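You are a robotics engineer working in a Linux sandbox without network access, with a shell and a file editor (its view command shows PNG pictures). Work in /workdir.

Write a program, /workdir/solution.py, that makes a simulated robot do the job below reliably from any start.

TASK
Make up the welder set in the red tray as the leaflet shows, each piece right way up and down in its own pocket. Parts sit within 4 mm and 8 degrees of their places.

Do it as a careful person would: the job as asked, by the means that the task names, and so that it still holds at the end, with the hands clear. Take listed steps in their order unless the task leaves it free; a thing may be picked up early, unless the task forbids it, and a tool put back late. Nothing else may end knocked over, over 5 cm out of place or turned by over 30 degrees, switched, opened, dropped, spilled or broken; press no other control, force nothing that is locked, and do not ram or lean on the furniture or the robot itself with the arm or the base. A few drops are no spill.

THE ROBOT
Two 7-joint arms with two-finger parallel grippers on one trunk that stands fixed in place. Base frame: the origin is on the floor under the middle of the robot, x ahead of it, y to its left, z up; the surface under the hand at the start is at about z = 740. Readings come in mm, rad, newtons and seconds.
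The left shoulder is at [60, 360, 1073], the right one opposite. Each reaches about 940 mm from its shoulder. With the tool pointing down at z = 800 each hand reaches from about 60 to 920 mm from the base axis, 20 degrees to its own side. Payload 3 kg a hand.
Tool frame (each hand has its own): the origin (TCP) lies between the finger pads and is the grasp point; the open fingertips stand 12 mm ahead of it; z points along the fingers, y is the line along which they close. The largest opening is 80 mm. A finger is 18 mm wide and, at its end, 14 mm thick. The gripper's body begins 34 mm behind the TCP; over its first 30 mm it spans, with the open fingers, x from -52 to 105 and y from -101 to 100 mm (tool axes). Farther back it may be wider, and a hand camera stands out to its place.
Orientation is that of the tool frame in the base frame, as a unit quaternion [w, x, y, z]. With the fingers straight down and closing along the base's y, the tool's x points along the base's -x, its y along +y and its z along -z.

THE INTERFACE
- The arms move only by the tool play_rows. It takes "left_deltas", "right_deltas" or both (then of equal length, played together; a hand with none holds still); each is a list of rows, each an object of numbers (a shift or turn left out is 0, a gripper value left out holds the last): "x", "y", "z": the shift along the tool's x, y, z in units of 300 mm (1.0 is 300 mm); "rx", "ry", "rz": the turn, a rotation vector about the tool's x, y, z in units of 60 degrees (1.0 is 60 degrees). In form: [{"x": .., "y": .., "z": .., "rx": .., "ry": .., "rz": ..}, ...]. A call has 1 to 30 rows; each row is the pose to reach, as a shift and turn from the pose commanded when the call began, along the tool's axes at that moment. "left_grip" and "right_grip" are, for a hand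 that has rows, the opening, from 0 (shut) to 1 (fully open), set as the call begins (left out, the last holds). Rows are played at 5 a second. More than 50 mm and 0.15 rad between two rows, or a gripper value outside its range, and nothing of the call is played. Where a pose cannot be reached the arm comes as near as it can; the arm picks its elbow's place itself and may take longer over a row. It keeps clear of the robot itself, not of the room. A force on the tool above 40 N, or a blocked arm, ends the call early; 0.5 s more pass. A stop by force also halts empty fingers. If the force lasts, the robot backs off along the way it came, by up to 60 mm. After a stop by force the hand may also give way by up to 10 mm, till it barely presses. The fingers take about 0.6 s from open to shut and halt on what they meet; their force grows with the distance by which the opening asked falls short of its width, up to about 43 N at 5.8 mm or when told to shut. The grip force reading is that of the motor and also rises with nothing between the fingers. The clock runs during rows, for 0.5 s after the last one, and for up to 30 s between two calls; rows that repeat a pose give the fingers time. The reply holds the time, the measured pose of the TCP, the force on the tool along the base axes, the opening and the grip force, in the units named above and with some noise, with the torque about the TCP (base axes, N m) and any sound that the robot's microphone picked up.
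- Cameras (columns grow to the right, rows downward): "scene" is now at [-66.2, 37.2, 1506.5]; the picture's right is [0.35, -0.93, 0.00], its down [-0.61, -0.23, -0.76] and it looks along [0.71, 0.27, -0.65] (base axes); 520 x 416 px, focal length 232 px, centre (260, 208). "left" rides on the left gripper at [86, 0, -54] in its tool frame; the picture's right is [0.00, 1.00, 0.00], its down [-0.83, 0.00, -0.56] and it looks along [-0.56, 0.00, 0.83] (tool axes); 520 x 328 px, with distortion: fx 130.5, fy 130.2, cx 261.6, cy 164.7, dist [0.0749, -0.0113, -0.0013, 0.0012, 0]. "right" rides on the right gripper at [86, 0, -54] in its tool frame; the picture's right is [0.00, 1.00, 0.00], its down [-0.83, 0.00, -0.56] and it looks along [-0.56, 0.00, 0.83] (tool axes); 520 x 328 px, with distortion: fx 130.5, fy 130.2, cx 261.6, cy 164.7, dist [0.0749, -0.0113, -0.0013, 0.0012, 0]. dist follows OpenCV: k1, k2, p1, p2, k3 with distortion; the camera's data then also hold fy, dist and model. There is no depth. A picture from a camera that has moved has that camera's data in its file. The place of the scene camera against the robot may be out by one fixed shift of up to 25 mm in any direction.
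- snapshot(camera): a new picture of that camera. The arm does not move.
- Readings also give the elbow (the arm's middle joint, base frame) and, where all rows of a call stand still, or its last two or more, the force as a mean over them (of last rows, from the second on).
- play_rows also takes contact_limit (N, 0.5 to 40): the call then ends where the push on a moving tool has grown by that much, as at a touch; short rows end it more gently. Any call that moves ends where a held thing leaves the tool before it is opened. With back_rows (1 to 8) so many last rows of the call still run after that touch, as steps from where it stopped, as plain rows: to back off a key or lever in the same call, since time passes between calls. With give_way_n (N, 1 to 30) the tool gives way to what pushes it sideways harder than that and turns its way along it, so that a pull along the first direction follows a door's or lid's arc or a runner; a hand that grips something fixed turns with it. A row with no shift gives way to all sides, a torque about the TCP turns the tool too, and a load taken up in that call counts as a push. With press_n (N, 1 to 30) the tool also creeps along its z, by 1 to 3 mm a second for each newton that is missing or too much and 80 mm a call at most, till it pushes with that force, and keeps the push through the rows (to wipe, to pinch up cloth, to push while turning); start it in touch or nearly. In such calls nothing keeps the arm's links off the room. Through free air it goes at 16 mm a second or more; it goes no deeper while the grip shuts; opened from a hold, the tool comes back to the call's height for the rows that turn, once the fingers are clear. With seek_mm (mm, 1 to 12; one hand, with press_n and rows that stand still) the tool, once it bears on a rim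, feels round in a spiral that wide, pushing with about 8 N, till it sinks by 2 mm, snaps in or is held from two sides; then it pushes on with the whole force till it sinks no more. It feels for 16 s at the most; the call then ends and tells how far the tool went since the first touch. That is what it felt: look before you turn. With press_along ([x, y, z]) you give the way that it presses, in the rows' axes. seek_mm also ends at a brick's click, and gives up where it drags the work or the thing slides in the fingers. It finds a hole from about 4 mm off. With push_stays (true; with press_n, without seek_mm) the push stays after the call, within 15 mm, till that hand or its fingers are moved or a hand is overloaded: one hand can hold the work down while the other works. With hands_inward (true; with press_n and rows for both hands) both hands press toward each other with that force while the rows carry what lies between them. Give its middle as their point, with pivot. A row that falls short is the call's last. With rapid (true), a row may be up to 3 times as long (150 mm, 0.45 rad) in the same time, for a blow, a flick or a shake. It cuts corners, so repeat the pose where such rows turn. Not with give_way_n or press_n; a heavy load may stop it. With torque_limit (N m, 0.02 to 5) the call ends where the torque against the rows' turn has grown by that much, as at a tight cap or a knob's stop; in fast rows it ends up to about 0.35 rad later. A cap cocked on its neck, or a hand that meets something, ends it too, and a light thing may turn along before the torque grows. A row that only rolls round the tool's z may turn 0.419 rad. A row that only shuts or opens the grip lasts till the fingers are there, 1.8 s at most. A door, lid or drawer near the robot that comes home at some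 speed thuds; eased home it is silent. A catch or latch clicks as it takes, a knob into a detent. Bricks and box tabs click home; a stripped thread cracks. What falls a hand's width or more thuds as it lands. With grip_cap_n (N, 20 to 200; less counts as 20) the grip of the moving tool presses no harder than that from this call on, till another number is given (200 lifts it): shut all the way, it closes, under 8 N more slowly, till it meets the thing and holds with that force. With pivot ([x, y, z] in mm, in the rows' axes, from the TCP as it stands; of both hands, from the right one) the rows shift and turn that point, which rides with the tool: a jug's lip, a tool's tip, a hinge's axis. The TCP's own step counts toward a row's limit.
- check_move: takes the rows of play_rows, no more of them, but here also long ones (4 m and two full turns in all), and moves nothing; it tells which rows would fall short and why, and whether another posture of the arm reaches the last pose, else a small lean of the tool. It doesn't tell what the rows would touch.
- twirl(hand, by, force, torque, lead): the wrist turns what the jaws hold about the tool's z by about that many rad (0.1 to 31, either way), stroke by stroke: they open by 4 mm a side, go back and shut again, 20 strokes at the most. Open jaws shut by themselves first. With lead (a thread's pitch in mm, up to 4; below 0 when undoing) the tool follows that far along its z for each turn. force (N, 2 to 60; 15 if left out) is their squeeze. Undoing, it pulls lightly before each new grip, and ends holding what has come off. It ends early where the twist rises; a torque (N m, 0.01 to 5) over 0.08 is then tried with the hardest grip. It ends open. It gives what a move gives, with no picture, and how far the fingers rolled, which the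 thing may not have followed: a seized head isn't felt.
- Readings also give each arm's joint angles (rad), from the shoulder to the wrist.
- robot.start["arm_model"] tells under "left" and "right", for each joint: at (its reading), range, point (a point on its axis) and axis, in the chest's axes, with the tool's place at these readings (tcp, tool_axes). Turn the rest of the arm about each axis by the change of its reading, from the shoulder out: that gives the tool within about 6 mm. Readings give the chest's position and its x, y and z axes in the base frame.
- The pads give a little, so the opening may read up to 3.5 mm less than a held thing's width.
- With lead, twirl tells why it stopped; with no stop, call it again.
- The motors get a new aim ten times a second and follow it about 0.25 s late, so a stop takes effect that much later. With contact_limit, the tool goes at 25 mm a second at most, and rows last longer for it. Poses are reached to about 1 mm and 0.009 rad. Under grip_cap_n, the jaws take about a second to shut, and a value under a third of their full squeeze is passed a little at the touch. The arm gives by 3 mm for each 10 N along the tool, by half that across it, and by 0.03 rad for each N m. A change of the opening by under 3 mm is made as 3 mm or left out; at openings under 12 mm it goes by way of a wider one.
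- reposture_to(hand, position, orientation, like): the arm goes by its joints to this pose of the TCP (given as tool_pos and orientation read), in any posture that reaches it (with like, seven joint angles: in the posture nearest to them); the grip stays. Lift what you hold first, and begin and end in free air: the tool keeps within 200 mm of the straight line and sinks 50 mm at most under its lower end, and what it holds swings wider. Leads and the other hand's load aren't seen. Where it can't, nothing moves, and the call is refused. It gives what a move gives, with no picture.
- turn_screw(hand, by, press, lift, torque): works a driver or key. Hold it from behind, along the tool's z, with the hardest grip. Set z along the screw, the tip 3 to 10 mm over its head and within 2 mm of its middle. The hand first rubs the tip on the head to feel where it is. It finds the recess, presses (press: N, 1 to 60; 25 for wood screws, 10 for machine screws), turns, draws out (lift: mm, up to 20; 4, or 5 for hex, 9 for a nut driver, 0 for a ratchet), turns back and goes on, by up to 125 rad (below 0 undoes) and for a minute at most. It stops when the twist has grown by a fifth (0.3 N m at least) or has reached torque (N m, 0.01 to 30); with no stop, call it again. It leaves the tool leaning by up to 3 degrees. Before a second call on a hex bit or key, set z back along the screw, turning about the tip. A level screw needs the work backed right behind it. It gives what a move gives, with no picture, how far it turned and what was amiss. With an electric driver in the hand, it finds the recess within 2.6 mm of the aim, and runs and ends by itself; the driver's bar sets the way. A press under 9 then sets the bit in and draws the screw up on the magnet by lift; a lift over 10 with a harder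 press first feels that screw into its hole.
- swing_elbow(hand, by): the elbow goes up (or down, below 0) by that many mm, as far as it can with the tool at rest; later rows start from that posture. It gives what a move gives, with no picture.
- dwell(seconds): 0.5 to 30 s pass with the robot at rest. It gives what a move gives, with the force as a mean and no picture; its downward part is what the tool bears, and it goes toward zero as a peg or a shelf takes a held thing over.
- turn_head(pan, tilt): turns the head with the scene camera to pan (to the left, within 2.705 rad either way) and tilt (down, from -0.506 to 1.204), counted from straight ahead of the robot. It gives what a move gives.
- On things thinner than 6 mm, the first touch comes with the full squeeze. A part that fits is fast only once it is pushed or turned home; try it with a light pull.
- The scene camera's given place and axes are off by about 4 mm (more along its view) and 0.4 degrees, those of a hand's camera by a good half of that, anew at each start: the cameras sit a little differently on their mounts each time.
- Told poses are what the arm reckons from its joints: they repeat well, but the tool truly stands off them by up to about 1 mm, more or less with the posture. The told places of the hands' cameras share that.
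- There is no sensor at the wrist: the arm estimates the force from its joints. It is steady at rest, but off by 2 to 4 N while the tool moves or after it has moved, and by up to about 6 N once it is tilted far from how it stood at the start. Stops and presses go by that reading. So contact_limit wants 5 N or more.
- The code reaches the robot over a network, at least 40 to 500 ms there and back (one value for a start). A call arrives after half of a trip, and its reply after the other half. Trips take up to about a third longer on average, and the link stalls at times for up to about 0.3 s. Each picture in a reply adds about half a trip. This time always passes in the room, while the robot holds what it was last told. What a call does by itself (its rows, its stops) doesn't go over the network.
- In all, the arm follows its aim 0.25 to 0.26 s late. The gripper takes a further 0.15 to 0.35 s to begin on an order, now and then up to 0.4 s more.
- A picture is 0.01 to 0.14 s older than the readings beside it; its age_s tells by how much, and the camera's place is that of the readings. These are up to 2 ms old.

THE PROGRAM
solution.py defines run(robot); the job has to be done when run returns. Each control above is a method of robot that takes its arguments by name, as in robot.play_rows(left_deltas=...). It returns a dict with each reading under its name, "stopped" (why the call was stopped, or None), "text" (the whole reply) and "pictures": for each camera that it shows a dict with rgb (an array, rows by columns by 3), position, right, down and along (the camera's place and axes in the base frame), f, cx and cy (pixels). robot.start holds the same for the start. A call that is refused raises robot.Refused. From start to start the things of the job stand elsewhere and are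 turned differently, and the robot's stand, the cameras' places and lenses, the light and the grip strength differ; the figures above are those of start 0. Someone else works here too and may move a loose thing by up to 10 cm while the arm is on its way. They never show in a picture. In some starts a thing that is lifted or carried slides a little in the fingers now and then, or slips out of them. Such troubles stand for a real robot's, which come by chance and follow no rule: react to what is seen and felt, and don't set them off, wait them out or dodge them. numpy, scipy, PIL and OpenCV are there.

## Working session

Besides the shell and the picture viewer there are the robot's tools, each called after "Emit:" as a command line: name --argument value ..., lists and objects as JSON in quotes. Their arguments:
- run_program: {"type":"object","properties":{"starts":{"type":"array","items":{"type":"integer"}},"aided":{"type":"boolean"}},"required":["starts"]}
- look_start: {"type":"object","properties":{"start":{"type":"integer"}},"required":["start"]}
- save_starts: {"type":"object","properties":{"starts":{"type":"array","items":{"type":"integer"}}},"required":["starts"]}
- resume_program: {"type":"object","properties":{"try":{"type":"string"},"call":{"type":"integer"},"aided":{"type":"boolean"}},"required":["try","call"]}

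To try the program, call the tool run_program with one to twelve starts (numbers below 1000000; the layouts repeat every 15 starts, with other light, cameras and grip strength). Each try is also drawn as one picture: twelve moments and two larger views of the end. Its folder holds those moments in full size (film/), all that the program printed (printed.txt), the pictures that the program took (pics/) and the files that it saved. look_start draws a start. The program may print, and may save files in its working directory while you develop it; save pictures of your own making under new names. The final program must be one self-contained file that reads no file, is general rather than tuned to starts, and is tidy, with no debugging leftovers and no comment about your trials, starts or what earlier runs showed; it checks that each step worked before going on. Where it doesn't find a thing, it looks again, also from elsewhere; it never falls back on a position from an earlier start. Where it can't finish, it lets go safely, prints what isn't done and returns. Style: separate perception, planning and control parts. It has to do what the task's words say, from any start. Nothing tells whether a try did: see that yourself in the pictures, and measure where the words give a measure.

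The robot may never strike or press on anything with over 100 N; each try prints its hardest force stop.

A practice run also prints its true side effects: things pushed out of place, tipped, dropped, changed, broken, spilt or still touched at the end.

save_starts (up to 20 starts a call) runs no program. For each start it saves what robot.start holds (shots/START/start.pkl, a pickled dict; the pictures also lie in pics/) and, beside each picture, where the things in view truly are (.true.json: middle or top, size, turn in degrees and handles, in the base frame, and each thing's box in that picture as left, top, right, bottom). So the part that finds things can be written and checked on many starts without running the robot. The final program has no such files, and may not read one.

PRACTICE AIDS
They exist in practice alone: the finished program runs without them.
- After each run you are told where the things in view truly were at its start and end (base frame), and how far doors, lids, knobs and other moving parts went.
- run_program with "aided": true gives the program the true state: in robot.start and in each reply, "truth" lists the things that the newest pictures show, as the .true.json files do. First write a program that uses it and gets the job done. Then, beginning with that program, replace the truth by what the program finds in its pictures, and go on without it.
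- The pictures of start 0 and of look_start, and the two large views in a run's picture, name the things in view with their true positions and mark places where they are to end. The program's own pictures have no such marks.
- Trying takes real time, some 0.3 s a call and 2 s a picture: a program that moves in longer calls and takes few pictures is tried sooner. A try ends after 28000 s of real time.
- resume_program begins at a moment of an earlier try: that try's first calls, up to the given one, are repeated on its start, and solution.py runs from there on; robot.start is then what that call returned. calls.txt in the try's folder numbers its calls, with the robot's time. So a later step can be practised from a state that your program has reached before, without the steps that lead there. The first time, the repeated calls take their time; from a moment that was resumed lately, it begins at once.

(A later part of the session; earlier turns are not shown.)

```bash
cd /workdir; cat src/00_geometry.py src/10_set.py
```

```text
"""Makes up the welder set in its moulded tray, in the leaflet's order.

The left arm does the work, guided by its hand camera; the right arm stands aside.
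Lengths are in mm, angles in rad, and poses are 4 x 4 matrices in the base frame.

Parts of this file: geometry, the set, perception, planning, control, the job.
"""

from contextlib import suppress
from dataclasses import dataclass
from functools import cached_property, lru_cache
from itertools import product

import cv2
import numpy as np
from scipy import ndimage
from scipy.optimize import linear_sum_assignment
from scipy.spatial import ConvexHull
from scipy.spatial.transform import Rotation

# ======================================================================================
# Geometry
# ======================================================================================

DEG = np.pi / 180
TABLE_Z = 740.0


def shift(x=0.0, y=0.0, z=0.0):
    pose = np.eye(4)
    pose[:3, 3] = x, y, z
    return pose


def turn(x=0.0, y=0.0, z=0.0):
    """The turn by a rotation vector."""
    pose = np.eye(4)
    pose[:3, :3] = cv2.Rodrigues(np.array([x, y, z], float))[0]
    return pose


def step(twist):
    """The pose given by three shifts and a rotation vector."""
    return shift(*twist[:3]) @ turn(*twist[3:])


def posed(axes, positions):
    poses = np.tile(np.eye(4), positions.shape[:-1] + (1, 1))
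    poses[..., :3, :3], poses[..., :3, 3] = axes, positions
    return poses


def twist_of(pose):
    return np.r_[pose[:3, 3], Rotation.from_matrix(pose[:3, :3]).as_rotvec()]


def inverse(pose):
    return np.linalg.inv(pose)


def apply(pose, points):
    return np.asarray(points, float) @ pose[:3, :3].T + pose[:3, 3]


def on_table(x, y, yaw=0.0):
    return shift(x, y, TABLE_Z) @ turn(z=yaw)


def yaw_of(pose):
    return np.arctan2(pose[1, 0], pose[0, 0])


def tilt_of(pose):
    return np.arccos(np.clip(pose[2, 2], -1, 1))


def wrap(angle):
    return (angle + np.pi) % (2 * np.pi) - np.pi


def distance(a, b):
    return np.linalg.norm(a[:3, 3] - b[:3, 3])


def angle_between(a, b):
    return np.linalg.norm(twist_of(inverse(a) @ b)[3:])


def circle(radius, z, x=0.0, y=0.0, corners=32):
    angles = (np.arange(corners) + 0.5) * 2 * np.pi / corners
    return np.c_[x + radius * np.cos(angles), y + radius * np.sin(angles), np.full(corners, z)]


def lathe(*profile):
    """The corners of a convex turned body from its (radius, z) pairs."""
    return np.vstack([circle(radius, z) for radius, z in profile])


def box(xs, ys, zs):
    return np.array(list(product(xs, ys, zs)), float)


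def pierce(body, origins, directions):
    """How far along each ray it enters a convex body; infinite where it passes by."""
    planes = np.unique(ConvexHull(body).equations.round(6), axis=0)
    rates = directions @ planes[:, :3].T
    rates = np.where(abs(rates) < 1e-9, 1e-9, rates)
    crossings = -(origins @ planes[:, :3].T + planes[:, 3]) / rates
    entry = np.where(rates < 0, crossings, -np.inf).max(axis=1)
    return np.where(entry <= np.where(rates > 0, crossings, np.inf).min(axis=1), entry, np.inf)


# ======================================================================================
# The set: shapes of the tray, the pieces and the leaflet, and what goes where
# ======================================================================================

# Mixes of the white-balanced red, green and blue; the greatest rises on leaving the colour.
CONTRAST = {
    "dark": [(1.0, 0.0, 0.0), (2.0, -1.3, 0.0)],
    "hole": [(0.0, 1.0, 0.0)],
    "red": [(-1.0, 1.0, 0.0)],
    "green": [(1.0, -1.0, 0.0)],
    "blue": [(1.0, 0.0, -1.0)],
    "yellow": [(0.0, -1.0, 1.0)],
    "light": [(0.0, 0.0, -1.0)],
    "paper": [(1.5, 0.0, -1.5)],
}


@dataclass(eq=False)
class Outline:
    """Convex bodies of one colour whose common silhouette shows as an edge.

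    A mark is flat, faces along `facing` and shows from that side only.
    """
    colour: str
    bodies: list
    facing: tuple = None


@dataclass(eq=False)
class Shape:
    """A rigid thing, its origin under its middle. The first outline is the main one."""
    outlines: list
    others: tuple = ()              # bodies that are not looked for
    period: float = 2 * np.pi       # the turn after which it looks the same; 0 if it is round

    @property
    def bodies(self):
        solid = [outline for outline in self.outlines if outline.facing is None]
        return [body for outline in solid for body in outline.bodies] + list(self.others)

    def bodies_at(self, pose):
        return [apply(pose, body) for body in self.bodies]


@dataclass(eq=False)
class Piece:
    name: str
    kind: str
    shape: Shape
    pocket: tuple       # its middle, in the tray's frame
    depth: float        # of the pocket
    width: float        # between the fingers, which close along its x
    grip: tuple         # the point between the pads
    bite: float         # how far the fingertips reach beyond that point
    top: float          # height of the faces that the pads hold
    leeway: float = 0   # how far along its y the grip may be moved
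    ledge: float = 0    # height of a wider part that the fingertips have to stay above

    @property
    def colour(self):
        return self.shape.outlines[0].colour

    @property
    def is_round(self):
        return not self.shape.period

    @cached_property
    def sole(self):
        return self.corners[self.corners[:, 2] < 3, :2]

    @cached_property
    def corners(self):
        return np.vstack(self.shape.bodies)

    @cached_property
    def middle(self):
        return np.array([0, 0, self.shape.outlines[0].bodies[-1][:, 2].max() / 2])

    @cached_property
    def radius(self):
        return np.hypot(*self.corners.T[:2]).max()


UP, DOWN = (0.0, 0.0, 1.0), (0.0, 0.0, -1.0)
BOLT_HOLE = Outline("hole", [circle(4, 0)], DOWN)
TRAY_TOP = 24.0
DIE_SIZES = {20: (-134, 28), 25: (-80, 30), 32: (-18, 33), 40: (52, 36)}


def socket_die(size):
    x, height = DIE_SIZES[size]
    radius = size / 2 + 6
    cup = lathe((radius - 0.4, 0), (radius, height - 1), (radius - 1, height))
    bore = Outline("hole", [circle(size / 2 + 1, height)], UP)
    shape = Shape([Outline("dark", [cup]), bore, BOLT_HOLE], period=0)
    return Piece(f"{size} mm socket die", "die", shape, (x, -27), 12, 2 * radius, (0, 0, 23), 8,
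                 height)


def spigot_die(size):
    x, height = DIE_SIZES[size]
    radius, height = size / 2, height + 2
    flange = lathe((radius + 3, 0.3), (radius + 3, 8))
    plug = lathe((radius, 8), (radius - 0.4, height - 1), (radius - 1.2, height))
    bore = Outline("hole", [circle(6.7, height)], UP)
    shape = Shape([Outline("dark", [flange, plug]), bore, BOLT_HOLE], period=0)
    return Piece(f"{size} mm spigot die", "die", shape, (x, -87), 10, size, (0, 0, 22), 8, height,
                 ledge=11.5)


def tape_measure():
    case = lathe((24.7, 0), (26, 2), (26, 20), (25.3, 22))
    shape = Shape([Outline("blue", [case]), Outline("light", [circle(10.3, 22)], UP)], period=0)
    return Piece("tape measure", "tape", shape, (-108, 28), 10, 52, (0, 0, 18), 7, 21)


def wax_marker():
    section = circle(8 / np.cos(np.pi / 8), 0, corners=8)

    def length(*profile):
        return np.array([(x * scale, y, z * scale + 8) for x, z, _ in section
                         for y, scale in profile])

    ends = [length((end * 9.3, 1), (end * 47.3, 1), (end * 49, 0.8)) for end in (-1, 1)]
    shape = Shape([Outline("yellow", ends)], (length((-8, 0.9), (8, 0.9)),), np.pi)
    return Piece("wax marker", "marker", shape, (149, -62), 7, 16, (0, 0, 10), 3.5, 11.3, 30)


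def welder_stand():
    horns = [np.array([(side * x, end * y, z) for y in (45.5, 48)
                       for x, z in ((5.6, 22), (19.7, 22), (19.6, 38), (14.2, 38))])
             for side, end in product((-1, 1), repeat=2)]
    trough = box((-19.8, 19.8), (-48, 48), (0, 22.4))
    shape = Shape([Outline("dark", [trough] + horns)], period=np.pi)
    return Piece("welder stand", "stand", shape, (112, -62), 14, 40, (0, 0, 22), 5.5, 22, 28)


def pipe_welder():
    housing = np.array([(x, y, z) for z in (0.3, 42)
                        for x, y in ((-52.6, -45.7), (-5.5, -46.6), (-5.5, 51.9), (-52.6, 49.5))])
    foot = box((-55.7, -46.5), (-51.9, 0.4), (0.3, 42))
    handle = np.array([(x, y + 24.8, z + 21)
                       for radius, x in ((17.3, -6), (17.3, 108), (13.8, 116.4), (7.8, 120.4))
                       for y, z, _ in circle(radius, 0, corners=16)])
    blade = np.array([(x, 24.6 + side * y, z) for z in (12, 30) for side in (-1, 1)
                      for x, y in ((-144.6, 10), (-142.6, 14.6), (-138, 16.5), (-73, 18.4))])
    screws = [circle(3.7, 42, x, y, 12) for x, y in ((-26, 46.1), (-40.2, -39.9), (-11.2, -40.8))]
    bores = [circle(4, 30, x, 24.6, 12) for x in (-128.8, -102.9)]
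    dial = circle(11.6, 43.1, -25.7, -3.6)
    knob = box((-29.5, -22), (-14, 7), (43, 56))
    collar = box((-73, -52), (3, 46), (3, 39))
    grille = box((-61, -55), (-50, 0), (0, 39))
    cord = box((8, 135), (-47, -12), (0, 25))
    lead = box((121, 144.5), (-30, 29), (10, 26))
    shape = Shape([Outline("green", [housing, foot, handle]), Outline("light", [blade]),
                   Outline("hole", screws + bores + [dial], UP)],
                  (knob, collar, grille, cord, lead))
    return Piece("pipe welder", "welder", shape, (0.7, 59.1), 16, 58.5, (-34, -13, 37.5), 8, 42)


PIECES = ([socket_die(size) for size in DIE_SIZES] + [spigot_die(size) for size in DIE_SIZES]
          + [tape_measure(), wax_marker(), welder_stand(), pipe_welder()])


def pockets():
    """The outline and depth of each pocket; the welder's is made of several."""
    wells = [(circle(np.hypot(*piece.shape.bodies[0].T[:2]).max() + 0.8, TRAY_TOP, *piece.pocket),
              piece.depth) for piece in PIECES if piece.kind in ("die", "tape")]
    return wells + [(box(xs, ys, (TRAY_TOP,)), depth) for xs, ys, depth in (
        ((91.2, 132.8), (-110.7, -13.3), 14), ((139.9, 158.1), (-111.9, -12.1), 7),
        ((-145.0, -60.0), (64.4, 103.6), 16), ((-74.5, -2.9), (57.7, 112.0), 16),
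        ((-66.5, -2.9), (6.2, 70.0), 16), ((-10.0, 146.4), (10.6, 103.2), 16))]


POCKETS = pockets()
TRAY = Shape([Outline("red", [np.vstack([circle(6, z, x, y, 12) for x, y, z in
                                         product((-159, 159), (-119, 119), (0, TRAY_TOP))])]),
              Outline("dark", [rim for rim, _ in POCKETS], UP)])
LEAFLET = Shape([Outline("paper", [np.array([(x, y, z) for x in (-210, 210)
                                             for y, z in ((-96, 0), (57, 265), (96, 0))])])])


def seat(piece, tray):
    """The pose of a piece that is down in its pocket."""
    return tray @ shift(*piece.pocket, TRAY_TOP - piece.depth)


def perches(piece):
    """Poses, from its seat, in which a piece may have caught on its pocket's rim."""
    slopes = {way: piece.depth / np.ptp(piece.sole @ way)
              for way in ((1, 0), (-1, 0), (0, 1), (0, -1))}
    return [shift(z=piece.depth)] + [
        shift(2 * x, 2 * y, piece.depth / 2) @ turn(y * slope, -x * slope)
        for (x, y), slope in slopes.items() if slope < 0.4]


def resting(piece, roll):
    """The pose of a piece that is rolled about its y and touches the level z = 0."""
    way = turn(y=roll)
    return shift(*-apply(way, piece.middle)[:2], -apply(way, piece.corners)[:, 2].min()) @ way


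def stands_flat(pose):
    return tilt_of(pose) < 1e-4


def levelled(piece, pose, table):
    """The pose without its tilt if the piece is nearly level, and on a face that it is near."""
    if piece.kind == "marker":
        pose = spun(piece, pose, pose[:3, 1])
    elif piece.is_round:
        pose = spun(piece, pose, np.cross(UP, pose[:3, 2]))
    if abs(pose[2, 2]) < np.cos(max(2.5 / piece.radius, 2 * DEG)):
        return pose
    rest = resting(piece, 0 if pose[2, 2] > 0 else np.pi)
    x, y, z = apply(pose, piece.middle) - apply(rest, piece.middle)
    z = table if z < table + 4 else table + TRAY_TOP if abs(z - table - TRAY_TOP) < 3.5 else z
    return shift(x, y, z) @ turn(z=yaw_of(pose @ inverse(rest))) @ rest


def spun(piece, pose, axis):
    """The pose, turned about the piece's own axis of symmetry so that its y is along `axis`."""
    if np.linalg.norm(axis) < 1e-6:
        return pose
    y = axis / np.linalg.norm(axis)
    z = pose[:3, 2] if piece.is_round else UP - y * y[2]
    z = z / np.linalg.norm(z)
    return posed(np.c_[np.cross(y, z), y, z], apply(pose, piece.middle)) @ shift(*-piece.middle)
```

```bash
cd /workdir; cat src/30_plan.py
```

```text
# ======================================================================================
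# Planning, 1: what the arm reaches and what the hand clears
# ======================================================================================

SHOULDER = np.array([60.0, 360.0, 1073.0])
HUB = np.array([500.0, 360.0])          # the middle of easy reach
FINGERS_DOWN = np.diag([-1.0, 1.0, -1.0])
EASY_HEADING = -50 * DEG                # middle of the wrist's range, from straight outward
FULL_OPENING = 80.0
FINGERTIP = 12.0
RELEASE_GAP = 4.5


def easy_heading(positions):
    outward = positions[..., :2] - SHOULDER[:2]
    return np.arctan2(outward[..., 1], outward[..., 0]) + EASY_HEADING


def stances_of(poses):
    """Tool poses as x, y, z, heading, roll and lean; a lean above 0 raises the camera."""
    turns = Rotation.from_matrix(poses[..., :3, :3] @ FINGERS_DOWN)
    quaternions = turns.as_quat()
    easy = easy_heading(poses[..., :3, 3])
    headings = easy + wrap(2 * np.arctan2(quaternions[..., 2], quaternions[..., 3]) - easy)
    tilts = (Rotation.from_rotvec(-headings[..., None] * UP) * turns).as_rotvec()
    return np.concatenate([poses[..., :3, 3], headings[..., None], tilts[..., :2]], axis=-1)


def poses_of(stances):
    stances = np.asarray(stances, float)
    tilts = Rotation.from_rotvec(stances[..., [4, 5, 5]] * (1, 1, 0))
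    turns = Rotation.from_rotvec(stances[..., 3:4] * UP) * tilts
    return posed(turns.as_matrix() @ FINGERS_DOWN, stances[..., :3])


OUT_OF_BOUNDS = 1000.0


def ramp(values, easy, limit):
    """A cost that rises from 0 to 4 between two values, and is out of bounds beyond."""
    share = (values - easy) / (limit - easy)
    return np.where(share > 1, OUT_OF_BOUNDS * share, 4 * np.maximum(share, 0) ** 2)


def strain(poses):
    """The cost of tool poses to the arm: its stretch, its fold and the twist of its wrist."""
    stances, axes = stances_of(poses), poses[:, :3, 2]
    flange = poses[:, :3, 3] - 207 * axes - SHOULDER
    outward = flange - axes * np.sum(flange * axes, axis=1, keepdims=True)
    wrist = flange - 88 * outward / np.linalg.norm(outward, axis=1, keepdims=True)
    span = np.linalg.norm(wrist, axis=1)
    return (ramp(span, 680, 712) + ramp(span, 270, 228)
            + ramp(abs(stances[:, 3] - easy_heading(stances)), 100 * DEG, 146 * DEG)
            + ramp(wrist[:, 2] + SHOULDER[2] - TABLE_Z, 130, 85))


def awkwardness(poses):
    """The cost of holding the hand at a slant, more so with the camera underneath."""
    rolls, leans = stances_of(poses)[:, 4:].T
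    return np.hypot(rolls, leans) / (7 * DEG) + np.maximum(-leans, 0) / (12 * DEG)


def shell(xs, ys, zs, spacing):
    """Points on the faces of a box."""
    axes = [np.linspace(*ends, int(np.ceil(abs(ends[1] - ends[0]) / spacing)) + 1)
            for ends in (xs, ys, zs)]
    points = box(*axes)
    return points[np.any((points == points.min(axis=0)) | (points == points.max(axis=0)), axis=1)]


@lru_cache(maxsize=64)
def hand_points(opening):
    """Points all over the fingers, and a little outside the rest of the hand."""
    finger = np.vstack([shell((-9.5, 9.5), (0, thickness), (z, z), 9.6) for z, thickness in
                        ((FINGERTIP, 14), (4, 14), (-4, 14), (-12, 20), (-21, 26))])
    finger += (0, opening / 2, 0)
    wrist = [circle(54, z, corners=18) for z in (-130, -165, -200, -235)]
    return np.vstack([finger, finger * (1, -1, 1), *wrist,
                      shell((-25, 25), (-105, 105), (-31, -31), 13),
                      shell((-36, 36), (-112, 106), (-70, -112), 21),
                      shell((-57, -30), (-21, 21), (-40, -85), 16),
                      shell((40, 112), (-17, 17), (-45, -90), 18),
                      shell((-76, -40), (40, 76), (-110, -170), 20)]).astype(np.float32)


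@lru_cache(maxsize=None)
def load_points(piece):
    """Points of a piece that may touch something when it is carried or set down."""
    half = int(piece.radius / CELL) + 2
    cells = np.argwhere(footprint(piece.shape.bodies, -half * CELL, (2 * half + 1,) * 2))
    sole = (cells[np.all(cells % 3 == 0, axis=1)] - half) * CELL
    return np.vstack([np.pad(sole, ((0, 0), (0, 1))), piece.corners[::3] if len(piece.corners) > 90
                      else piece.corners])


class Obstacles(Relief):
    """The heights that the hand has to stay above, with a narrow, a fair and a wide berth."""

    BERTHS = (2.5, 5.5, 9.5)
    COSTS = np.array([6.0, 2.0, 0.0])[:, None]
    HEADROOM = 2.5

    def __init__(self, world, but=None):
        super().__init__(world, but)
        clutter = np.kron(world.clutter, np.ones((2, 2))) + world.table
        heights = np.float32(np.maximum(self.heights, clutter))
        self.fields = np.array([cv2.dilate(heights, self.disc(berth)) for berth in self.BERTHS])

    def lifts(self, poses, points):
        """For each berth, how far each pose has to rise for the points that ride on it to clear."""
        placed = np.float32(points) @ np.float32(poses[:, :3, :3]).transpose(0, 2, 1)
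        placed += np.float32(poses[:, None, :3, 3])
        i, j = np.moveaxis(self.cells(placed), -1, 0)
        return np.max(self.fields[:, i, j] - placed[..., 2], axis=-1) + self.HEADROOM


DETOURS = [np.r_[x, y, 0, 0, 0, 0] for x, y in (
    (0, 0), (-60, 0), (-130, 0), (-220, 0), (-50, 50), (-50, -50), (-110, 110), (-110, -110))]


def plan_route(obstacles, start, goal, points, clearance, least):
    """Stances from one tool pose to another: straight up, across, and straight down.

    The points that ride on the tool cross at the height `least` or above.
    """
    first, last = stances_of(np.array([start, goal]))
    least -= min((points @ pose[2, :3]).min() for pose in (start, goal))
    routes = []
    for out, back in product(DETOURS, repeat=2):
        corners = np.array([first, first + out, last + back, last])
        path = np.vstack([np.linspace(a, b, int(max(abs(b - a) / (9, 9, 40, 0.06, 0.06, 0.06))) + 2)
                          for a, b in zip(corners, corners[1:])])
        levels = np.max(path[:, 2] + obstacles.lifts(poses_of(path), points), axis=1) + clearance
        detour = np.linalg.norm(out) + np.linalg.norm(back)
        for level, berth_cost in zip(levels.clip(least), obstacles.COSTS[:, 0]):
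            floor = np.r_[-np.inf, -np.inf, level, -np.inf, -np.inf, -np.inf]
            effort = strain(poses_of(np.maximum(path[::3], floor))).max()
            cost = 2 * berth_cost + level / 10 + detour / 50 + effort / 20
            routes.append((cost, [*np.maximum(corners, floor), last]))
    return min(routes, key=lambda route: route[0])[1]


def plan_outlook(obstacles, spot, twist, height, points):
    """A tool pose for a picture of a spot, with the wrist turned so far from its middle."""
    spots = np.linspace(spot[:2], HUB, 20)
    poses = poses_of([(*place, TABLE_Z + height, easy_heading(place) + twist, 0, 0)
                      for place in spots])
    blocked = obstacles.lifts(poses, points)[-1] > -20
    offsets = np.linalg.norm(spots - spot[:2], axis=1)
    return poses[np.argmin(blocked * OUT_OF_BOUNDS + strain(poses) + offsets / 15)]


# ======================================================================================
# Planning, 2: how to take a piece, and how to put it down
# ======================================================================================

@dataclass
class Grasp:
    tool: np.ndarray
    opening: float
    held: np.ndarray        # the piece's pose in the tool's frame once the fingers have shut
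    cost: float


@dataclass
class Placing:
    goal: np.ndarray        # the piece's pose once it is down
    drop: float             # how far above that the fingers have to stop
    cost: float


def grasp_choices(piece, rough):
    """Rows of swerve, spin, pitch, roll and offset.

    A rough grasp is not square to the piece: it gains reach, but only serves to move it.
    """
    is_round = not piece.shape.period
    swerves = (0, 15, -15, 30, -30, 45, -45) if rough and not is_round else (0,)
    spins = range(0, 360, 15) if is_round else (90, 270)
    rolls = (0, 8, -8, 16, -16, 23, -23) if rough else (0,)
    offsets = np.unique(piece.leeway * np.linspace(-1, 1, 5))
    choices = product(swerves, spins, range(-180, 180, 5), rolls, offsets)
    return np.array(list(choices)) * (DEG, DEG, DEG, DEG, 1)


def plan_grasps(world, piece, obstacles, others, rough):
    """All ways to take a piece, cheapest first; `others` are the obstacles without it."""
    pose, choices = world.loose[piece], grasp_choices(piece, rough)
    swerves = Rotation.from_rotvec(choices[:, :1] * UP).as_matrix()
    axes = swerves @ pose[:3, :3] @ Rotation.from_euler("ZYX", choices[:, 1:4]).as_matrix()
    axes = axes @ FINGERS_DOWN
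    grip = piece.grip if pose[2, 2] > -0.5 else piece.middle
    pivots = apply(pose, grip + choices[:, 4:] * (0, 1, 0))
    tools = posed(axes, pivots + (piece.bite - FINGERTIP) * axes[:, :, 2])
    turned = posed(swerves, pivots - np.einsum("nij,nj->ni", swerves, pivots)) @ pose
    if not piece.shape.period:
        turned = turned @ posed(Rotation.from_rotvec(choices[:, 1:2] * UP).as_matrix(), 0 * pivots)
    costs = (strain(tools) + awkwardness(tools)
             + abs(choices) @ (1 / (8 * DEG), 0, 0, 1 / (3 * DEG), 1 / 10))
    costs[axes[:, 2, 2] > -np.cos(56 * DEG)] = OUT_OF_BOUNDS
    for failed in world.failed_grasps:
        costs += 4 * ((np.linalg.norm(tools[:, :3, 3] - failed[:3, 3], axis=1) < 15)
                      & (np.einsum("nij,ij->n", axes, failed[:3, :3]) > 2.8))
    upright = pose[2, 2] > 0.9
    spare = piece.top - piece.grip[2] if upright else 0
    bites = spare - piece.bite * axes[:, 2, 2] + abs(axes[:, 2, :2]) @ (5.5, -piece.width / 2)
    good_bite = min(spare + piece.bite, 14)
    corners = piece.grip[2] + piece.bite * axes[:, 2, 2] - 9.5 * abs(axes[:, 2, 0])
    least_lifts = np.maximum(piece.ledge * upright - corners, -6 if rough else 0)
    grasps = []
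    for swerve, (gap, gap_cost) in product(np.unique(choices[:, 0]), ((11, 0), (6.5, 1))):
        opening = round(piece.width / np.cos(swerve) + 19 * np.tan(abs(swerve)) + 2 * gap)
        chosen = np.flatnonzero((choices[:, 0] == swerve) & (costs < OUT_OF_BOUNDS))
        if opening > FULL_OPENING + 1 or not len(chosen):
            continue
        opening = min(opening, FULL_OPENING)
        lifts = obstacles.lifts(tools[chosen], hand_points(opening)).clip(least_lifts[chosen])
        totals = (costs[chosen] + gap_cost + obstacles.COSTS + lifts.clip(0) / 4
                  + ramp(bites[chosen] - lifts, good_bite, 3))
        if swerve:
            totals += OUT_OF_BOUNDS * (others.lifts(turned[chosen], load_points(piece)) > 4)
        for column, (index, berth) in enumerate(zip(chosen, totals.argmin(axis=0))):
            if totals[berth, column] < OUT_OF_BOUNDS:
                tool = shift(z=lifts[berth, column]) @ tools[index]
                grasps.append(Grasp(tool, opening, inverse(tool) @ turned[index],
                                    totals[berth, column]))
    return sorted(grasps, key=lambda grasp: grasp.cost)


@dataclass
class Goals:
    """Poses in which a piece may be put down, and what each costs."""
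    poses: np.ndarray
    costs: np.ndarray
    most_drop: float


def pocket_goals(world, piece):
    yaws = np.arange(0, 2 * np.pi - 1e-6, piece.shape.period or 15 * DEG)
    poses = np.array([seat(piece, world.tray) @ turn(z=yaw) for yaw in yaws])
    return Goals(poses, np.zeros(len(poses)), piece.depth - 2.5)


def table_goals(world, piece, others, pose):
    """Sets of free places on the table near a pose: upright ones first, then other ways up.

    A piece that is let go at a small tilt rights itself.
    """
    room = CELL * cv2.distanceTransform(np.uint8(others.fields[0, ::2, ::2] < world.table + 2),
                                        cv2.DIST_L2, 5)
    spots = GRID[::10, ::10].reshape(-1, 2)
    reach = np.linalg.norm(spots - SHOULDER[:2], axis=1)
    spots = spots[(abs(reach - 540) < 160) & (spots[:, 0] > world.front_edge + 80 + piece.radius)]
    costs = (np.linalg.norm(spots - pose[:2, 3], axis=1) / 80
             + np.maximum(min(piece.radius, 60) + 55 - room[cells_of(spots)], 0) / 8)
    yaws = np.array([turn(z=yaw) for yaw in np.arange(0, 360, 15) * DEG])
    places = posed(np.eye(3), np.c_[spots, np.full(len(spots), world.table)])[:, None] @ yaws
    places, costs = places.reshape(-1, 4, 4), np.repeat(costs, len(yaws))
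    order = np.argsort(costs, kind="stable")[:2400]
    tilts = np.array([0, 12, -12, 24, -24] if pose[2, 2] < 0.7 else [0]) * DEG
    for rest in rests(piece, pose[2, 2] < 0.7):
        free = order[others.lifts(places[order] @ rest, load_points(piece))[-1] < 4][:96]
        tipped = [turn(y=tilt) @ rest for tilt in tilts]
        tipped = [shift(z=-apply(way, piece.corners)[:, 2].min()) @ way for way in tipped]
        yield Goals(np.concatenate([places[free] @ way for way in tipped]),
                    np.concatenate([costs[free] + abs(tilt) / (5 * DEG) for tilt in tilts]), 5.0)


def plan_placing(piece, held, goals, others, heading):
    """The cheapest way to put a held piece down at one of the goals, or None."""
    tools = goals.poses @ inverse(held)
    possible = np.flatnonzero(tools[:, 2, 2] < -np.cos(62 * DEG))
    if not len(possible):
        return None
    tools = tools[possible]
    drops = others.lifts(tools, hand_points(round(piece.width + 2 * RELEASE_GAP)))
    costs = (goals.costs[possible] + strain(tools) + awkwardness(tools) / 2 + others.COSTS
             + abs(stances_of(tools)[:, 3] - heading) / (150 * DEG)
             + ramp(drops, -1, goals.most_drop))
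    berth, index = np.unravel_index(costs.argmin(), costs.shape)
    if costs[berth, index] >= OUT_OF_BOUNDS:
        return None
    return Placing(goals.poses[possible[index]], drops[berth, index], costs[berth, index])


def cheapest_grasp(piece, grasps, goals, others):
    """The best grasp from which one of the goals can be reached, with the cost of both."""
    best = (np.inf, None)
    for grasp in grasps[:600]:
        if grasp.cost >= best[0]:
            break
        placing = plan_placing(piece, grasp.held, goals, others, stances_of(grasp.tool)[3])
        if placing and grasp.cost + placing.cost < best[0]:
            best = (grasp.cost + placing.cost, grasp)
    return best


def plan_taking(world, piece, obstacles):
    """A grasp, and whether it is for the pocket; if not, it brings the piece to a handier place."""
    pose, others = world.loose[piece], Obstacles(world, piece)
    cost, direct = np.inf, None
    if stands_flat(pose):
        grasps = plan_grasps(world, piece, obstacles, others, rough=False)
        cost, direct = cheapest_grasp(piece, grasps, pocket_goals(world, piece), others)
    if cost > 13:
        grasps = plan_grasps(world, piece, obstacles, others, rough=True)
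        for goals in table_goals(world, piece, others, pose):
            detour, grasp = cheapest_grasp(piece, grasps, goals, others)
            if detour + 5 < cost:
                return grasp, False
    return direct, True
```

```bash
cd /workdir; cat src/40_control.py src/50_job.py
```

```text
# ======================================================================================
# Control: moving the arm and the gripper
# ======================================================================================

class Setback(Exception):
    """A step did not work, but may when it is tried afresh."""


class Shortfall(Setback):
    """The arm did not get all the way to a pose."""


def measured_pose(reply, hand):
    w, x, y, z = reply[f"{hand}_orientation"]
    return posed(Rotation.from_quat([x, y, z, w]).as_matrix(), np.array(reply[f"{hand}_tool_pos"]))


def rows_between(start, poses):
    units = np.array([300, 300, 300, 60 * DEG, 60 * DEG, 60 * DEG])
    return [dict(zip(("x", "y", "z", "rx", "ry", "rz"),
                     (twist_of(inverse(start) @ pose) / units).tolist())) for pose in poses]


class Arm:
    """The left arm, with its gripper and camera."""

    READING_NOISE = np.diag([0.4, 0.4, 0.4, 0.005, 0.005, 0.005]) ** 2
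    ROW_STEP = np.array([44.0, 0.13])       # mm and rad between rows at full pace

    def __init__(self, robot):
        self.robot, self.reply = robot, robot.start
        self.camera = Camera(inverse(self.pose) @ told_pose(robot.start["pictures"]["left"]))
        self.aim, self.doubt = self.pose, self.READING_NOISE
        self.hold = None                    # the opening at which the fingers hold something

    @property
    def pose(self):
        return measured_pose(self.reply, "left")

    @property
    def opening(self):
        return self.reply["left_opening"]

    def call(self, control, **arguments):
        try:
            return getattr(self.robot, control)(**arguments)
        except self.robot.Refused as refusal:
            raise Setback(f"a call was refused ({refusal})") from refusal

    def look(self):
        picture = self.call("snapshot", camera="left")["pictures"]["left"]
        return View(picture, self.camera, self.opening)

    def play(self, poses, opening=None, **options):
        """Plays a row for each pose; tells why the call was stopped, if it was."""
        if opening is not None:
            options["left_grip"] = min(opening / FULL_OPENING, 1.0)
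        self.reply = self.call("play_rows", left_deltas=rows_between(self.aim, poses), **options)
        self.track(poses[-1])
        stopped = self.reply["stopped"]
        if self.hold is not None:
            if stopped:
                self.reply = self.call("dwell", seconds=0.5)
            if self.opening < 0.6 * self.hold:
                self.grip(self.hold + 2 * RELEASE_GAP)
                raise Setback("it slipped out of the fingers")
        return stopped

    def track(self, target):
        """Filters the readings into the commanded pose, from which the next rows count."""
        carry = np.eye(6)
        carry[:3, 3:] = np.cross(target[:3, 3] - self.aim[:3, 3], np.eye(3))
        doubt = carry @ self.doubt @ carry.T + self.READING_NOISE / 100
        frame = shift(*target[:3, 3])
        miss = twist_of(inverse(frame) @ self.pose @ inverse(target) @ frame)
        if miss @ np.linalg.solve(doubt + self.READING_NOISE, miss) > 30:
            doubt = doubt + 10 * np.outer(miss, miss)
        gain = doubt @ np.linalg.inv(doubt + self.READING_NOISE)
        self.aim = frame @ step(gain @ miss) @ inverse(frame) @ target
        self.doubt = doubt - gain @ doubt

    def glide(self, stance, opening=None):
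        """Moves smoothly through free air to a stance; a raised elbow helps a blocked arm."""
        if not self.reaches(stance, opening):
            self.raise_elbow(0)
            if not self.reaches(stance, opening):
                self.raise_elbow(0)
                raise Shortfall("the arm fell short")

    def reaches(self, stance, opening):
        start = stances_of(self.aim)
        change = stance - start
        lengths = np.array([np.linalg.norm(change[:3]), abs(change[3]) + np.hypot(*change[4:])])
        rows = 1.5 * max(lengths / self.ROW_STEP) * (1 if self.hold is None else 1.3)
        calls = int(rows / 28) + 1
        shares = np.linspace(0, 1, int(rows / calls) + 3)[1:, None]
        for call in range(calls):
            poses = poses_of(start + change * (call + shares ** 2 * (3 - 2 * shares)) / calls)
            if stopped := self.play(poses, opening):
                raise Setback(f"the arm was {stopped}")
            if distance(self.pose, poses[-1]) > 6 or angle_between(self.pose, poses[-1]) > 0.08:
                return False
        return True

    def move(self, pose, opening=None):
        self.glide(stances_of(pose), opening)

    def rise(self, by):
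        self.move(shift(z=by) @ self.aim)

    def travel(self, route, opening=None):
        """Follows a route; the fingers move only once the hand is up at its first stance."""
        for index, stance in enumerate(route):
            change = stance - stances_of(self.aim)
            if np.linalg.norm(change[:3]) > 1 or np.linalg.norm(change[3:]) > 0.01:
                self.glide(stance, opening if index else None)
                self.raise_elbow()
        if opening is not None and abs(self.opening - opening) > 2:
            self.grip(opening)

    def raise_elbow(self, leeway=110):
        """The elbow wanders sideways as the wrist turns, which costs reach and room."""
        outward = (self.aim[:3, 3] - 207 * self.aim[:3, 2] - SHOULDER) * (1, 1, 0)
        side = np.cross(outward / np.linalg.norm(outward), UP)
        if abs((self.reply["left_elbow"] - SHOULDER) @ side) > leeway:
            self.reply = self.call("swing_elbow", hand="left", by=300)
            self.aim, self.doubt = self.pose, self.READING_NOISE

    def feel(self, pose, limit, row=5.0):
        """Goes slowly to a pose and stops at a touch; tells how far above it the tool is."""
        start, end = stances_of(np.array([self.aim, pose]))
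        rows = min(int(distance(self.aim, pose) / row) + 1, 30)
        self.play(poses_of(np.linspace(start, end, rows + 1)[1:]), contact_limit=limit)
        return self.pose[2, 3] - pose[2, 3]

    def seek(self):
        """Feels round for a hole with what the fingers hold, and presses it in."""
        self.play([self.aim] * 3, press_n=10, seek_mm=4, press_along=(-self.aim[2, :3]).tolist())

    def grip(self, opening):
        self.hold = None
        self.play([self.aim], opening)

    def park_right_arm(self):
        start = measured_pose(self.reply, "right")
        goal = posed(FINGERS_DOWN, np.array([350.0, -450.0, 1100.0]))
        twist = twist_of(inverse(start) @ goal)
        poses = [start @ step(twist * share) for share in np.linspace(0, 1, 26)[1:]]
        self.reply = self.call("play_rows", right_deltas=rows_between(start, poses))


# ======================================================================================
# The job
# ======================================================================================

ROUNDS = 3
ATTEMPTS = 16

# Stances of the tool, high above everything, that show the table from all sides.
SURVEY = np.array([(470, 782, 1030, 40, 0, 18), (515, 380, 1010, 0, 0, 10),
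                   (470, 18, 1030, -40, 0, 18), (695, 84, 1070, -200, 0, 15),
                   (645, 400, 1060, -180, 0, 10), (660, 725, 1070, -150, 0, 15),
                   (440, 400, 1010, -170, 0, 0)]) * (1, 1, 1, DEG, DEG, DEG)
SEARCH_SPOTS = np.array(list(product((380, 590, 780), (0, 220, 440, 660, 860))))
NUDGES = ((0, 0), (0, 0), (1.3, 0), (-1.3, 0))


@dataclass
class Load:
    piece: Piece
    held: np.ndarray        # its pose in the tool's frame
    view: View              # shows it held like that
    for_pocket: bool        # if not, it is to be stood on the table and taken afresh

    def bodies_at(self, tool):
        return self.piece.shape.bodies_at(tool @ self.held)


class Job:
    def __init__(self, robot):
        self.arm, self.world, self.load = Arm(robot), World(), None

    # ---- getting about

    def riders(self, opening=FULL_OPENING):
        """Points all over the hand and what it holds."""
        if self.load:
            load = apply(self.load.held, load_points(self.load.piece))
            return np.vstack([hand_points(round(self.arm.opening)), load])
        return np.vstack([hand_points(round(self.arm.opening)), hand_points(opening)])

    def route_to(self, pose, obstacles, opening=FULL_OPENING):
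        """A load is carried low, and the empty hand goes above anything that may be moved."""
        clearance, least = (13, 44) if self.load else (20, 72)
        return plan_route(obstacles, self.arm.aim, pose, self.riders(opening), clearance,
                          self.world.table + least)

    def go(self, pose, obstacles, opening=FULL_OPENING):
        self.arm.travel(self.route_to(pose, obstacles, opening), None if self.load else opening)

    def carry(self, pose):
        """Carries the load to above a pose of the tool."""
        self.arm.travel(self.route_to(pose, Obstacles(self.world))[:-1])

    # ---- looking

    def look_around(self, spot, height=130):
        """Three pictures of a spot from different sides."""
        arm, obstacles = self.arm, Obstacles(self.world)
        side = 1 if stances_of(arm.aim)[3] > easy_heading(arm.aim[:3, 3]) else -1
        views = []
        for twist in np.array([115, 0, -115]) * DEG * side:
            with suppress(Shortfall):
                self.go(plan_outlook(obstacles, spot, twist, height, self.riders()), obstacles)
            views.append(arm.look())
        return views

    def survey(self):
        """Finds the tray, the leaflet and the pieces, and learns how the camera sits."""
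        arm, world = self.arm, self.world
        arm.park_right_arm()
        arm.rise(max(1040 - arm.aim[2, 3], 0))
        views = []
        for nearer in (0, 35):
            for stance in SURVEY:
                arm.travel([stance - (nearer, 0, nearer / 2, 0, 0, 0)], FULL_OPENING)
                views.append(arm.look())
            arm.camera.table_colour = table_colour(views)
            tray = find_tray(views, TABLE_Z, 0.2)
            if tray is not None:
                break
        else:
            raise Setback("the tray is nowhere to be seen")
        world.tray = calibrate(arm.camera, views, tray)
        world.leaflet = find_leaflet(views, world.tray)
        map_clutter(world, views)
        views += self.look_around(world.tray[:3, 3], 110)
        world.tray = calibrate(arm.camera, views, world.tray)
        find_pieces(world, views, PIECES)
        map_clutter(world, views)

    def search(self, piece):
        """Looks for a lost piece where it was last, then ever further from there."""
        world = self.world
        last = world.lost[piece]
        for spot in [last] + sorted(SEARCH_SPOTS, key=lambda spot: np.linalg.norm(spot - last[:2])):
            views = self.look_around(spot)
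            if follow_tray(world, views):
                for found in [lost for lost in world.lost if is_seated(world, views, lost)]:
                    world.tick_off(found)
            notice_changes(world, views)
            find_pieces(world, views, list(world.lost), tumbled=True)
            if piece not in world.lost:
                return
        del world.lost[piece]
        print(f"The {piece.name} is nowhere to be seen.")

    def check_piece(self, piece):
        """Takes a close look at a piece from above; tells how it has moved."""
        world, view = self.world, self.arm.look()
        pose = world.loose[piece]
        best, fit = identify(world, view, piece)
        if fit.score < (0.4 if stands_flat(pose) else 0.25):
            world.lose(piece, pose[:3, 3])
        elif best is not piece:
            world.loose[piece], world.loose[best] = world.loose[best], fit.pose
            raise Setback(f"the {best.name} was mistaken for it")
        else:
            world.loose[piece] = fit.pose
        notice_changes(world, [view])
        if world.lost:
            raise Setback("something has been moved")
        return fit.pose @ inverse(pose)

    def check_load(self):
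        """Takes a look at the load and the tray; tells whether the tray was to be seen."""
        load, view = self.load, self.arm.look()
        slide = slide_between(load.view, view, load.piece, load.held)
        if slide is not None:
            load.held, load.view = slide @ load.held, view
            raise Setback("it has slid in the fingers")
        notice_changes(self.world, [view])
        return follow_tray(self.world, [view], load.bodies_at(view.tool))

    # ---- taking

    def take(self, piece):
        arm, world = self.arm, self.world
        obstacles = Obstacles(world)
        grasp, for_pocket = plan_taking(world, piece, obstacles)
        if grasp is None:
            world.lose(piece, world.loose[piece][:3, 3])
            raise Setback("there is no way to take it")
        top = apply(world.loose[piece], piece.corners)[:, 2].max()
        above = shift(z=top + 20 + FINGERTIP - grasp.tool[2, 3])
        world.failed_grasps.append(grasp.tool)
        self.go(above @ grasp.tool, obstacles, grasp.opening)
        tool = self.check_piece(piece) @ grasp.tool
        if distance(tool, grasp.tool) > 5 or angle_between(tool, grasp.tool) > 8 * DEG:
            raise Setback("it is not quite where it was")
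        arm.move(above @ tool)
        if arm.feel(tool, 8) > 3:
            world.lose(piece, tool[:3, 3])
            raise Setback("the fingers met something on the way down")
        arm.grip(0)
        view = arm.look()
        fit = refit(view, piece, tool @ grasp.held, world.bodies(piece), 4.0)
        for_pocket &= abs(arm.opening + 1 - piece.width) < 3 and fit.score > 0.25
        if abs(arm.opening - piece.width) > 0.45 * piece.width:
            arm.grip(grasp.opening)
            world.lose(piece, tool[:3, 3])
            raise Setback("the fingers did not shut on it")
        held = inverse(view.tool) @ fit.pose if for_pocket else grasp.held
        arm.hold, self.load = arm.opening, Load(piece, held, view, for_pocket)
        world.failed_grasps.pop()
        del world.loose[piece]

    # ---- putting down

    def put_down(self):
        """Puts the load into its pocket if it is held well for that, else on the table."""
        world, load = self.world, self.load
        obstacles, heading = Obstacles(world), stances_of(self.arm.aim)[3]
        if load.for_pocket:
            goals = pocket_goals(world, load.piece)
            if placing := plan_placing(load.piece, load.held, goals, obstacles, heading):
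                return self.insert(placing)
        for goals in table_goals(world, load.piece, obstacles, self.arm.aim @ load.held):
            if placing := plan_placing(load.piece, load.held, goals, obstacles, heading):
                return self.set_down(placing)
        self.arm.feel(shift(z=world.table - self.arm.aim[2, 3]) @ self.arm.aim, 6)
        self.let_go()

    def let_go(self, square_up=False):
        """Opens and rises; a second pinch squares a piece that may have rolled as it dropped."""
        arm, piece = self.arm, self.load.piece
        pose, wide = arm.pose @ self.load.held, arm.opening + 1 + 2 * RELEASE_GAP
        self.load = None
        self.world.lose(piece, pose[:3, 3])
        for opening in (wide, piece.width - 2, wide) if square_up else (wide,):
            arm.grip(opening)
        arm.rise(apply(pose, piece.corners)[:, 2].max() + 20 + FINGERTIP - arm.aim[2, 3])

    def set_down(self, placing):
        """Stands the load on the table."""
        arm, world, piece = self.arm, self.world, self.load.piece
        tool = placing.goal @ inverse(self.load.held)
        self.carry(tool)
        self.check_load()
        if arm.feel(shift(z=-8) @ tool, 7, 4.0) > 8 + 13:
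            world.block(self.load.bodies_at(tool), 45)
            raise Setback("something is in the way on the table")
        self.let_go()
        pose = levelled(piece, placing.goal, world.table)
        fit = refit(arm.look(), piece, pose, world.bodies())
        if stands_flat(pose) and fit.score > 0.6:
            world.enter(piece, fit.pose)

    def push_in(self, seated, drop):
        """Lowers the load toward the tool's pose for its seat; tells whether it got in."""
        arm = self.arm
        deep_enough = seated[2, 3] + max(drop, 0) + 2.5
        for _ in range(2):
            arm.feel(shift(z=max(drop, -1.0)) @ seated, 6, 2.5)
            if arm.pose[2, 3] < deep_enough:
                return True
        if not self.load.piece.leeway:
            self.check_load()
            arm.seek()
        return arm.pose[2, 3] < deep_enough

    def insert(self, placing):
        """Puts the load into its pocket; it counts as lost until it is seen to be seated."""
        arm, world, load, piece = self.arm, self.world, self.load, self.load.piece
        in_tray = inverse(world.tray) @ placing.goal @ inverse(load.held)

        def tool(height):
            return shift(z=height) @ world.tray @ in_tray

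        aimed = tool(piece.depth)
        self.carry(aimed)
        if not (seen := self.check_load()):
            follow_tray(world, self.look_around(world.tray[:3, 3]))
        if distance(tool(piece.depth), aimed) > 8 or angle_between(tool(0), aimed) > 3 * DEG:
            raise Setback("the tray has been moved")
        if not seen:
            self.carry(aimed)
        for nudge in NUDGES if arm.feel(tool(piece.depth + 6), 8) < 3 else ():
            self.check_load()
            arm.move(tool(piece.depth + 3) @ shift(*nudge))
            if self.push_in(tool(0) @ shift(*nudge), placing.drop):
                break
            arm.rise(tool(piece.depth + 6)[2, 3] - arm.aim[2, 3])
        else:
            load.for_pocket = False
            raise Setback("it does not go into its pocket")
        self.let_go(square_up=piece.kind == "marker")
        views = [arm.look()]
        follow_tray(world, views, piece.shape.bodies_at(seat(piece, world.tray)))
        if is_seated(world, views, piece):
            world.tick_off(piece)

    # ---- the whole

    def advance(self, piece):
        """Finds what is lost, takes the piece unless it is held, and puts it down."""
        world = self.world
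        while world.lost and not self.load:
            self.search(piece if piece in world.lost else next(iter(world.lost)))
        if piece in world.loose:
            self.take(piece)
        if self.load:
            self.put_down()

    def put_in(self, piece):
        """Works on a piece till it is seated, or gives up on it with the hand empty."""
        world = self.world
        if piece not in world.loose and piece not in world.lost:
            world.lose(piece, world.tray[:3, 3])
        for attempt in range(2 * ATTEMPTS):
            wanted = piece in world.loose or piece in world.lost
            if not self.load and (attempt >= ATTEMPTS or not wanted):
                return
            if attempt >= ATTEMPTS:
                self.load.for_pocket = False
            try:
                self.advance(piece)
            except Setback as setback:
                print(f"{piece.name}: {setback}.")
                if self.load and self.arm.hold is None:
                    world.lose(piece, (self.arm.pose @ self.load.held)[:3, 3])
                    self.load = None
        if self.load:
            raise Setback(f"the {piece.name} cannot be put down")

    def inspect(self):
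        """Looks the tray over, and takes what is not seated off the list of what is done."""
        world = self.world
        views = self.look_around(world.tray[:3, 3])
        follow_tray(world, views)
        for piece in [piece for piece in world.seated if not is_seated(world, views, piece)]:
            world.lose(piece, seat(piece, world.tray)[:3, 3])

    def do(self):
        self.survey()
        for _ in range(ROUNDS):
            for piece in PIECES:
                if piece not in self.world.seated:
                    self.put_in(piece)
            self.inspect()
            if len(self.world.seated) == len(PIECES):
                return

    def withdraw(self):
        """Sets down whatever is still held, and takes the hand up, clear of everything."""
        arm = self.arm
        if self.load:
            arm.feel(shift(z=self.world.table - arm.aim[2, 3]) @ arm.aim, 6)
            self.let_go()
        arm.rise(max(TABLE_Z + 230 - arm.aim[2, 3], 0))


def run(robot):
    job = Job(robot)
    for stage in (job.do, job.withdraw):
        try:
            stage()
        except Setback as setback:
            print(f"Stopped: {setback}.")
    missing = [piece.name for piece in PIECES if piece not in job.world.seated]
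    print(f"Not done: {', '.join(missing)}." if missing else "The welder set is made up.")
```

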